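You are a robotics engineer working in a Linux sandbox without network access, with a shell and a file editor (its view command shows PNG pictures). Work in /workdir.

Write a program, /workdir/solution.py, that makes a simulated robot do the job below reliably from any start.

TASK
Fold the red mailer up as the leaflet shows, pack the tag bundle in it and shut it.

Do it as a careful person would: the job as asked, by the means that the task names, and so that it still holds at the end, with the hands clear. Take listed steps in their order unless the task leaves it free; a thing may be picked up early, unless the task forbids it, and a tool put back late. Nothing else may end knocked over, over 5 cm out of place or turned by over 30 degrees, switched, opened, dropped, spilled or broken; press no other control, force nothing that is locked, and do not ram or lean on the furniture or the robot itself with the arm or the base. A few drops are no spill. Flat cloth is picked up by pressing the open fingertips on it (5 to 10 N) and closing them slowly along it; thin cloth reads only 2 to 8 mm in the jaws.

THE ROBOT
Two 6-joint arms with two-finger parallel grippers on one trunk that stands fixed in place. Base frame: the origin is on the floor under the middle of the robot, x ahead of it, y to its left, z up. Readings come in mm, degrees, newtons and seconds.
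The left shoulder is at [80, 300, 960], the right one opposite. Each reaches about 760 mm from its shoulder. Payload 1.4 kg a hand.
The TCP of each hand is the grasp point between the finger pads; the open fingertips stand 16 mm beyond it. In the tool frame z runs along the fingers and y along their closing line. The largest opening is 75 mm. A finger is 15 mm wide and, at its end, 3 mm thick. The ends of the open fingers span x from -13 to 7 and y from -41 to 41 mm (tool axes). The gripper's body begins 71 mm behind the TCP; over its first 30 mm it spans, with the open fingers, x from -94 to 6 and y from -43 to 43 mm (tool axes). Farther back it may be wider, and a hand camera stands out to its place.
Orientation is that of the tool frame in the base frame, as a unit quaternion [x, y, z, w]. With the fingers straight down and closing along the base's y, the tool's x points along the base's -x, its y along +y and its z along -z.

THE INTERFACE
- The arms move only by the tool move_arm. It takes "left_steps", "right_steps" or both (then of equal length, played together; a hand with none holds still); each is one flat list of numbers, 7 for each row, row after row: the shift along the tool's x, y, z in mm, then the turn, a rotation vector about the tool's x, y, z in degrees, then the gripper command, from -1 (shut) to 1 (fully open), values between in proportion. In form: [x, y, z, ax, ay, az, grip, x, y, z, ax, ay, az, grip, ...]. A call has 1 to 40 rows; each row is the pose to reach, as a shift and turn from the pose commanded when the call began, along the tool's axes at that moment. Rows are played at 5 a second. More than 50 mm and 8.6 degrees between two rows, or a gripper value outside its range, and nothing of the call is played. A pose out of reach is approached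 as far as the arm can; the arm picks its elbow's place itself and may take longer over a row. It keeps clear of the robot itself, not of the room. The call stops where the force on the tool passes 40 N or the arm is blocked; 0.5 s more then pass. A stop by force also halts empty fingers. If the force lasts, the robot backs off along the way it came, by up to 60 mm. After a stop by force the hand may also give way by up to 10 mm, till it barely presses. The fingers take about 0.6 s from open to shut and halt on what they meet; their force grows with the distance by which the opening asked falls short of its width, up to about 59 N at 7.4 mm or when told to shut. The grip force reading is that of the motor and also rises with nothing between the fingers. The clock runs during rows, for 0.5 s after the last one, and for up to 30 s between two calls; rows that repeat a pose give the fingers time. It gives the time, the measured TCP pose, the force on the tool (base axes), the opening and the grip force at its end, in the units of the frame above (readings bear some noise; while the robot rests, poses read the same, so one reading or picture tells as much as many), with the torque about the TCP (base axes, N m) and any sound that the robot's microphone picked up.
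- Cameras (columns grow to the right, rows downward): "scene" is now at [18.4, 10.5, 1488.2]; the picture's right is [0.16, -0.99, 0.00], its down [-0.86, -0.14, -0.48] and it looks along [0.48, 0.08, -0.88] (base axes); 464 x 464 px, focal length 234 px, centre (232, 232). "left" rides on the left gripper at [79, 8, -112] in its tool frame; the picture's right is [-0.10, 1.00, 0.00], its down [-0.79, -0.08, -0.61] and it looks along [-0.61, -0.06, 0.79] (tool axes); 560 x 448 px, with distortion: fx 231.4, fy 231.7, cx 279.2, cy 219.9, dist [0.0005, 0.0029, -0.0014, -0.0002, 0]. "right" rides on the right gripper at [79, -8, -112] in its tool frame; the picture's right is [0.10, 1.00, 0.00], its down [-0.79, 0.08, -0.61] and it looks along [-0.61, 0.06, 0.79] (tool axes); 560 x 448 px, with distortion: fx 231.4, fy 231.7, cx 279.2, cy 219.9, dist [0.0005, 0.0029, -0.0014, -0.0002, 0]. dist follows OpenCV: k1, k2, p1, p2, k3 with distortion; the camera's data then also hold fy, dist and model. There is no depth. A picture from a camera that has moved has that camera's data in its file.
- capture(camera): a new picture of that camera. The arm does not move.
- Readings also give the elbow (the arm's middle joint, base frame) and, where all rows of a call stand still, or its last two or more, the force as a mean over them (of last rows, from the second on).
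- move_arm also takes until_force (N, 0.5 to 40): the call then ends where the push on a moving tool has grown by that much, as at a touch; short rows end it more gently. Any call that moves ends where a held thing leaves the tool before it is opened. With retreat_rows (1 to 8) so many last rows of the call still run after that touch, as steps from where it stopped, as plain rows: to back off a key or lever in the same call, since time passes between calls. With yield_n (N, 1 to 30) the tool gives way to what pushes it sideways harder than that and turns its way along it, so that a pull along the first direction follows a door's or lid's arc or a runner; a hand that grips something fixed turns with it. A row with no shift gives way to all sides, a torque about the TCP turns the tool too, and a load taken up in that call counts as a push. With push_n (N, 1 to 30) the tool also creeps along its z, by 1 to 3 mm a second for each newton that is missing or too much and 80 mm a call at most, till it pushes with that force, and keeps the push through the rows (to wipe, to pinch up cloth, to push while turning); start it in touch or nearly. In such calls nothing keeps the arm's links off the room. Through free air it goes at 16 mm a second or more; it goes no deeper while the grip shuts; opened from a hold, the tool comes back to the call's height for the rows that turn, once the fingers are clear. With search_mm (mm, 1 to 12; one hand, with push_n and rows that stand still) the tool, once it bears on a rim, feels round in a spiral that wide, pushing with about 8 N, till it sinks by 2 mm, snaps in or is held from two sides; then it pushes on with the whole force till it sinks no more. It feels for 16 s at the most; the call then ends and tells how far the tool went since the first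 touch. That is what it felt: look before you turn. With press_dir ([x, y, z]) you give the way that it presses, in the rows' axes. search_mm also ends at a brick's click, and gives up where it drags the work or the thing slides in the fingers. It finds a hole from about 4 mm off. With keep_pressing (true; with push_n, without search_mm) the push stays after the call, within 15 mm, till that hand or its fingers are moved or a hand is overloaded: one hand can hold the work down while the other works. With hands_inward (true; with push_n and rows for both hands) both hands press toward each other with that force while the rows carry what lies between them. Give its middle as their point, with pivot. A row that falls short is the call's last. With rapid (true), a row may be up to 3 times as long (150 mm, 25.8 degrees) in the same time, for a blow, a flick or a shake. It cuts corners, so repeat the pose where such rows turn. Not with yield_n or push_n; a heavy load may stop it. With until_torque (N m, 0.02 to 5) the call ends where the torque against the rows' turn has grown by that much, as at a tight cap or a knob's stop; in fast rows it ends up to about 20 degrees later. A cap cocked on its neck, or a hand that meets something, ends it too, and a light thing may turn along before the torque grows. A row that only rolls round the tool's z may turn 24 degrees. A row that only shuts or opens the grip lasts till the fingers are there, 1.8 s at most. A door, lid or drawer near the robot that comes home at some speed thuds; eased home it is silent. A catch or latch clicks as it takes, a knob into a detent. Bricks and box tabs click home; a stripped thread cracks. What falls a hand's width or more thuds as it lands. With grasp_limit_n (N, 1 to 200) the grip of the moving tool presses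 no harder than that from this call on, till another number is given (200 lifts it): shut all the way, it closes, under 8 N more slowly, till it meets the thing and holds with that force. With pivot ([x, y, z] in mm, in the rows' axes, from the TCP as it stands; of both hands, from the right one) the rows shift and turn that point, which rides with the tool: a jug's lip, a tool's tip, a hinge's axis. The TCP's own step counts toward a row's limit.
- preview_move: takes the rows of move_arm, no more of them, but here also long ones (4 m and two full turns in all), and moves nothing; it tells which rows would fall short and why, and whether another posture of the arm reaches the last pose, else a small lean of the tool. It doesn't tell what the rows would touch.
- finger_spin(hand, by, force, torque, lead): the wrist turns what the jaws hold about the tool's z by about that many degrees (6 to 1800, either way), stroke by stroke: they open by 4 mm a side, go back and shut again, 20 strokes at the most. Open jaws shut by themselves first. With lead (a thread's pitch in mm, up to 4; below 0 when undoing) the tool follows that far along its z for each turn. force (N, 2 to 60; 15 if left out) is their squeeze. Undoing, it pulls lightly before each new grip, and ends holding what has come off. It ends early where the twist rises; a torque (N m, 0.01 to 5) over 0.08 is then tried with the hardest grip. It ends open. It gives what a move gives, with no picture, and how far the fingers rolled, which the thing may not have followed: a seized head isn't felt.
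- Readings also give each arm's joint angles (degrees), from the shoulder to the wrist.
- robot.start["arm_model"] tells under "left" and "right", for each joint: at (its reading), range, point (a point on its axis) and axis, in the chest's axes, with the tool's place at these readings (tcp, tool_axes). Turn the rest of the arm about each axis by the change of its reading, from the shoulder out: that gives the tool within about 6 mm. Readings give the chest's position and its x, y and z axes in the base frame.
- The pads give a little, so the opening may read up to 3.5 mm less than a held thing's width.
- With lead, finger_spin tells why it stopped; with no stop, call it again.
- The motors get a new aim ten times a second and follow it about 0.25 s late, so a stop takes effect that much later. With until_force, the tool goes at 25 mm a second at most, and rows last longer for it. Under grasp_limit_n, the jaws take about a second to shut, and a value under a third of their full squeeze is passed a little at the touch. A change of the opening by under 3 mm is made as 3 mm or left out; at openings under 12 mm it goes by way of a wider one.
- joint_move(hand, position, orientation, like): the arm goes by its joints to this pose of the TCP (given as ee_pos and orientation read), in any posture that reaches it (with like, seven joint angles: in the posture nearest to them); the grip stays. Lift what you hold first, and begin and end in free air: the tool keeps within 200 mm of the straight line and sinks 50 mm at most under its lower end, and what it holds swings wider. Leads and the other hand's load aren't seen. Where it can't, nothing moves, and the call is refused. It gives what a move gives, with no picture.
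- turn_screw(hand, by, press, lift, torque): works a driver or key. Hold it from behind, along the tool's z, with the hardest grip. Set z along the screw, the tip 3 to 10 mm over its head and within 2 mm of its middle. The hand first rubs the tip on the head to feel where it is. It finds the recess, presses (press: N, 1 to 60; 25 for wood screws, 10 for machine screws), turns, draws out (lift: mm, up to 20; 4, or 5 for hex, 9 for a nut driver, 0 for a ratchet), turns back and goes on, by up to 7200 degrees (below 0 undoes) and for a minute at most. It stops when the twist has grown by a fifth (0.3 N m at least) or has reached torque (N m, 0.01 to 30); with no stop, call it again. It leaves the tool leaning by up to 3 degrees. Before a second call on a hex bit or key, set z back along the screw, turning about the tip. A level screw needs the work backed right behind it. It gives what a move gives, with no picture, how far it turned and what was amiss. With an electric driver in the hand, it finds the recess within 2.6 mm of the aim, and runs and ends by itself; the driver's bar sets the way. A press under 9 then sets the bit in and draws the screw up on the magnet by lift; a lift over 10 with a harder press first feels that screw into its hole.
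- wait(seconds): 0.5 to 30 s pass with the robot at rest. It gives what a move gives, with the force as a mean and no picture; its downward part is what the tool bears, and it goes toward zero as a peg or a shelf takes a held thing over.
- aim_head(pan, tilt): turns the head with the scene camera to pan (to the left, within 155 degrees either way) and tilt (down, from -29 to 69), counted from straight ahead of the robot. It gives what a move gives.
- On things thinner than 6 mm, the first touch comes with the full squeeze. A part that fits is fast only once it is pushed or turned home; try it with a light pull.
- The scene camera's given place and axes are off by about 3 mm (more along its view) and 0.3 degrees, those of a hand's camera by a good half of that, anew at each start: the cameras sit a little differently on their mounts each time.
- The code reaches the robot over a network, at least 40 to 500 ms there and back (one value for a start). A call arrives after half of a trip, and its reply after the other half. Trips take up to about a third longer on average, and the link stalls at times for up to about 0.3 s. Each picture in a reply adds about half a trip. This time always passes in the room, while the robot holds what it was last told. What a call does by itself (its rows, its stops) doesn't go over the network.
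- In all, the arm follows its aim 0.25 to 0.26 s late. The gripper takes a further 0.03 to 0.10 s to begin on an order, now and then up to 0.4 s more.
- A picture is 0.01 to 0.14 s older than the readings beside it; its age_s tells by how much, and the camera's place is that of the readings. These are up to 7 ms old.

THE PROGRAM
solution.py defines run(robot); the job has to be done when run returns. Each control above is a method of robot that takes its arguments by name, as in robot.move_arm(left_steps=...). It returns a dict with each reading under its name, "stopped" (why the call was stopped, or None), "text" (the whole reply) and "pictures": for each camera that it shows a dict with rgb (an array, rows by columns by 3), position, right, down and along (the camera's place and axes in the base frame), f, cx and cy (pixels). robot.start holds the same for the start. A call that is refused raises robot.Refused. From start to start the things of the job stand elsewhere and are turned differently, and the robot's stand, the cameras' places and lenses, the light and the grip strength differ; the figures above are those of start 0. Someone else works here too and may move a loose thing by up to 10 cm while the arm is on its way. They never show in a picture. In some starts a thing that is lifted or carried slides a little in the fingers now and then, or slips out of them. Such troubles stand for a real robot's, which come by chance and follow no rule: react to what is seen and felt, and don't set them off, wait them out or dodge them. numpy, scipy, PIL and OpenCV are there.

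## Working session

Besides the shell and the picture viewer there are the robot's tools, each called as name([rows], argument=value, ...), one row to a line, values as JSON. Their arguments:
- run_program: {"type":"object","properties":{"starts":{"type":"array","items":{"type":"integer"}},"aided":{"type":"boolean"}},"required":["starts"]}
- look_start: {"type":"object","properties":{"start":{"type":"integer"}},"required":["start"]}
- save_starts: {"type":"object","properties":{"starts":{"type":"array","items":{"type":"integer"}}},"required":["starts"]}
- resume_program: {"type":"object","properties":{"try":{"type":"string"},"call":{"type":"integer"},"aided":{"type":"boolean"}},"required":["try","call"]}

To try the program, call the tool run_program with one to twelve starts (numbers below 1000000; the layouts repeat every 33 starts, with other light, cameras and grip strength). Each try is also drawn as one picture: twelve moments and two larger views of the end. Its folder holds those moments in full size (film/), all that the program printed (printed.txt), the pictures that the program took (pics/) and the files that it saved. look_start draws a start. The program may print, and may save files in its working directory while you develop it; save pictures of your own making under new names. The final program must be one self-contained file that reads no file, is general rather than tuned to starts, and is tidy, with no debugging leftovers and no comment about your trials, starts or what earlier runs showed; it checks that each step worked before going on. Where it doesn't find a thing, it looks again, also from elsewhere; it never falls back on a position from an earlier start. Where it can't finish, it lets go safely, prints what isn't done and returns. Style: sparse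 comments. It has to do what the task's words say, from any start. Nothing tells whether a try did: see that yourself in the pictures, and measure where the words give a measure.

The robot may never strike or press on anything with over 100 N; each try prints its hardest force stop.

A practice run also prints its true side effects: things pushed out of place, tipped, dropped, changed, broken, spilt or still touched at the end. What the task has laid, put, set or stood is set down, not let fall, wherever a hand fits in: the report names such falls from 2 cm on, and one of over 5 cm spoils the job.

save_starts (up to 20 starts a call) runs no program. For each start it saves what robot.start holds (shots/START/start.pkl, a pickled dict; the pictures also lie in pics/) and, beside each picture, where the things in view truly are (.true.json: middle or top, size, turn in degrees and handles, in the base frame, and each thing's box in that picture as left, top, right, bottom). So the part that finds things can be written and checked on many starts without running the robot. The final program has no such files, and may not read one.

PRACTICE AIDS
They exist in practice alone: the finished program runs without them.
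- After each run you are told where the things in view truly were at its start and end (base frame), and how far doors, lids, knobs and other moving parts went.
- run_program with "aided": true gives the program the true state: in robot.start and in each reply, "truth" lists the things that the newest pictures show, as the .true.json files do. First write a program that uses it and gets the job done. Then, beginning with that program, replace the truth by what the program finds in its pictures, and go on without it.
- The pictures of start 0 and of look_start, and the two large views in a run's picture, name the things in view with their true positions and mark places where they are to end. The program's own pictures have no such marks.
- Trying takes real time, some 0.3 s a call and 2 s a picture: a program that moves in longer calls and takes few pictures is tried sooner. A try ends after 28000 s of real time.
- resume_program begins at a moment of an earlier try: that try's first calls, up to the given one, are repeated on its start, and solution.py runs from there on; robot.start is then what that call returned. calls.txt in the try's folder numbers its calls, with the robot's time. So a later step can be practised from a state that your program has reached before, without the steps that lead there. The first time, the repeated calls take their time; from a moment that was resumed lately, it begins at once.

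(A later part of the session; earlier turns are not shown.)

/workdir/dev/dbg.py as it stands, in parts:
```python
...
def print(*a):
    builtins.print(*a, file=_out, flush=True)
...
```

```bash
cd /workdir && ls runs/070_start11/pics | head; cat runs/070_start11/calls.txt | tail -5 | cut -c1-200; python3 - <<'E'
import pickle,json
d=pickle.load(open('shots/11/start.pkl','rb')); print(d.keys()); print({k:(v if k!='rgb' else v.shape) for k,v in d['pictures']['left'].items()})
t=json.load(open('shots/11/pics/000_scene.true.json'))
for x in t['things'][:6]: print(x)
print([x['name'] for x in t['things']])
E
du -sh runs; df -h /workdir | tail -1; cut -c1-200 runs/070_start11/printed.txt | head
```

```text
350_scene.json
350_scene.png
351_scene.json
351_scene.png
354_left.json
354_left.png
357_left.json
357_left.png
359_left.json
359_left.png
309 595.7 s capture
310 595.8 s capture
311 600.1 s move_arm
312 625.7 s wait
313 625.8 s capture
dict_keys(['stopped', 'text', 'time', 'left_ee_pos', 'left_orientation', 'left_contact_force', 'left_torque', 'left_gripper_width', 'left_grasp_force', 'left_joint angles', 'left_elbow', 'right_ee_pos', 'right_orientation', 'right_contact_force', 'right_torque', 'right_gripper_width', 'right_grasp_force', 'right_joint angles', 'right_elbow', 'chest position', 'chest axes', 'head pan, tilt', 'pictures', 'arm_model'])
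{'position': array([ 241.2,  103.4, 1063.1]), 'right': array([ 0.0985,  0.9951, -0.0083]), 'down': array([ 0.7848, -0.0726,  0.6156]), 'along': array([ 0.612 , -0.0672, -0.788 ]), 'f': 231.4, 'cx': 279.2, 'cy': 219.9, 'fy': 231.7, 'dist': array([ 0.0005,  0.0029, -0.0014, -0.0002,  0.    ]), 'model': 'radial', 'age_s': 0.02, 'rgb': (448, 560, 3)}
{'name': 'red mailer', 'centre': [410.0, -9.0, 741.0], 'size': [161.0, 92.0, 2.0], 'yaw': -77.0, 'tilt': 0, 'foot_top_z': [740.0, 742.0], 'box': [188, 215, 236, 248]}
{'name': 'tag bundle', 'centre': [531.0, -178.0, 751.0], 'size': [105.0, 55.0, 22.0], 'yaw': 91.0, 'tilt': 0, 'foot_top_z': [740.0, 762.0], 'box': [236, 188, 264, 206]}
{'name': 'red mailer inside', 'top': [414.0, -8.0, 742.0], 'size': [122.0, 66.0], 'yaw': -77.0}
{'name': 'red mailer left front ear', 'centre': [323.0, 72.0, 741.0], 'handles': [[323.0, 87.0, 741.0]], 'moves': 'turns', 'axis': [0.98, 0.22, 0.0], 'pivot': [325.0, 52.0, 741.0], 'now': -0.0, 'shut_open': [90.0, 0.0], 'box': [186, 249, 200, 261]}
{'name': 'red mailer left wall top', 'centre': [382.0, 118.0, 741.0], 'moves': 'turns', 'axis': [0.98, 0.22, 0.0], 'pivot': [382.0, 116.0, 741.0], 'now': -0.0, 'shut_open': [90.0, 0.0], 'box': [175, 233, 183, 253]}
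{'name': 'red mailer left outer wall', 'centre': [388.0, 93.0, 741.0], 'moves': 'turns', 'axis': [0.98, 0.22, 0.0], 'pivot': [393.0, 70.0, 741.0], 'now': -0.0, 'shut_open': [90.0, 0.0], 'box': [176, 228, 196, 254]}
['red mailer', 'tag bundle', 'red mailer inside', 'red mailer left front ear', 'red mailer left wall top', 'red mailer left outer wall', 'red mailer left inner wall', 'red mailer front wall', 'red mailer left back ear', 'red mailer back wall', 'red mailer left lid wing', 'red mailer right front ear', 'red mailer lid', 'red mailer right outer wall', 'red mailer right back ear', 'red mailer right wall top']
767M	runs
/dev/vda        252G  2.3G   79G   3% /
```

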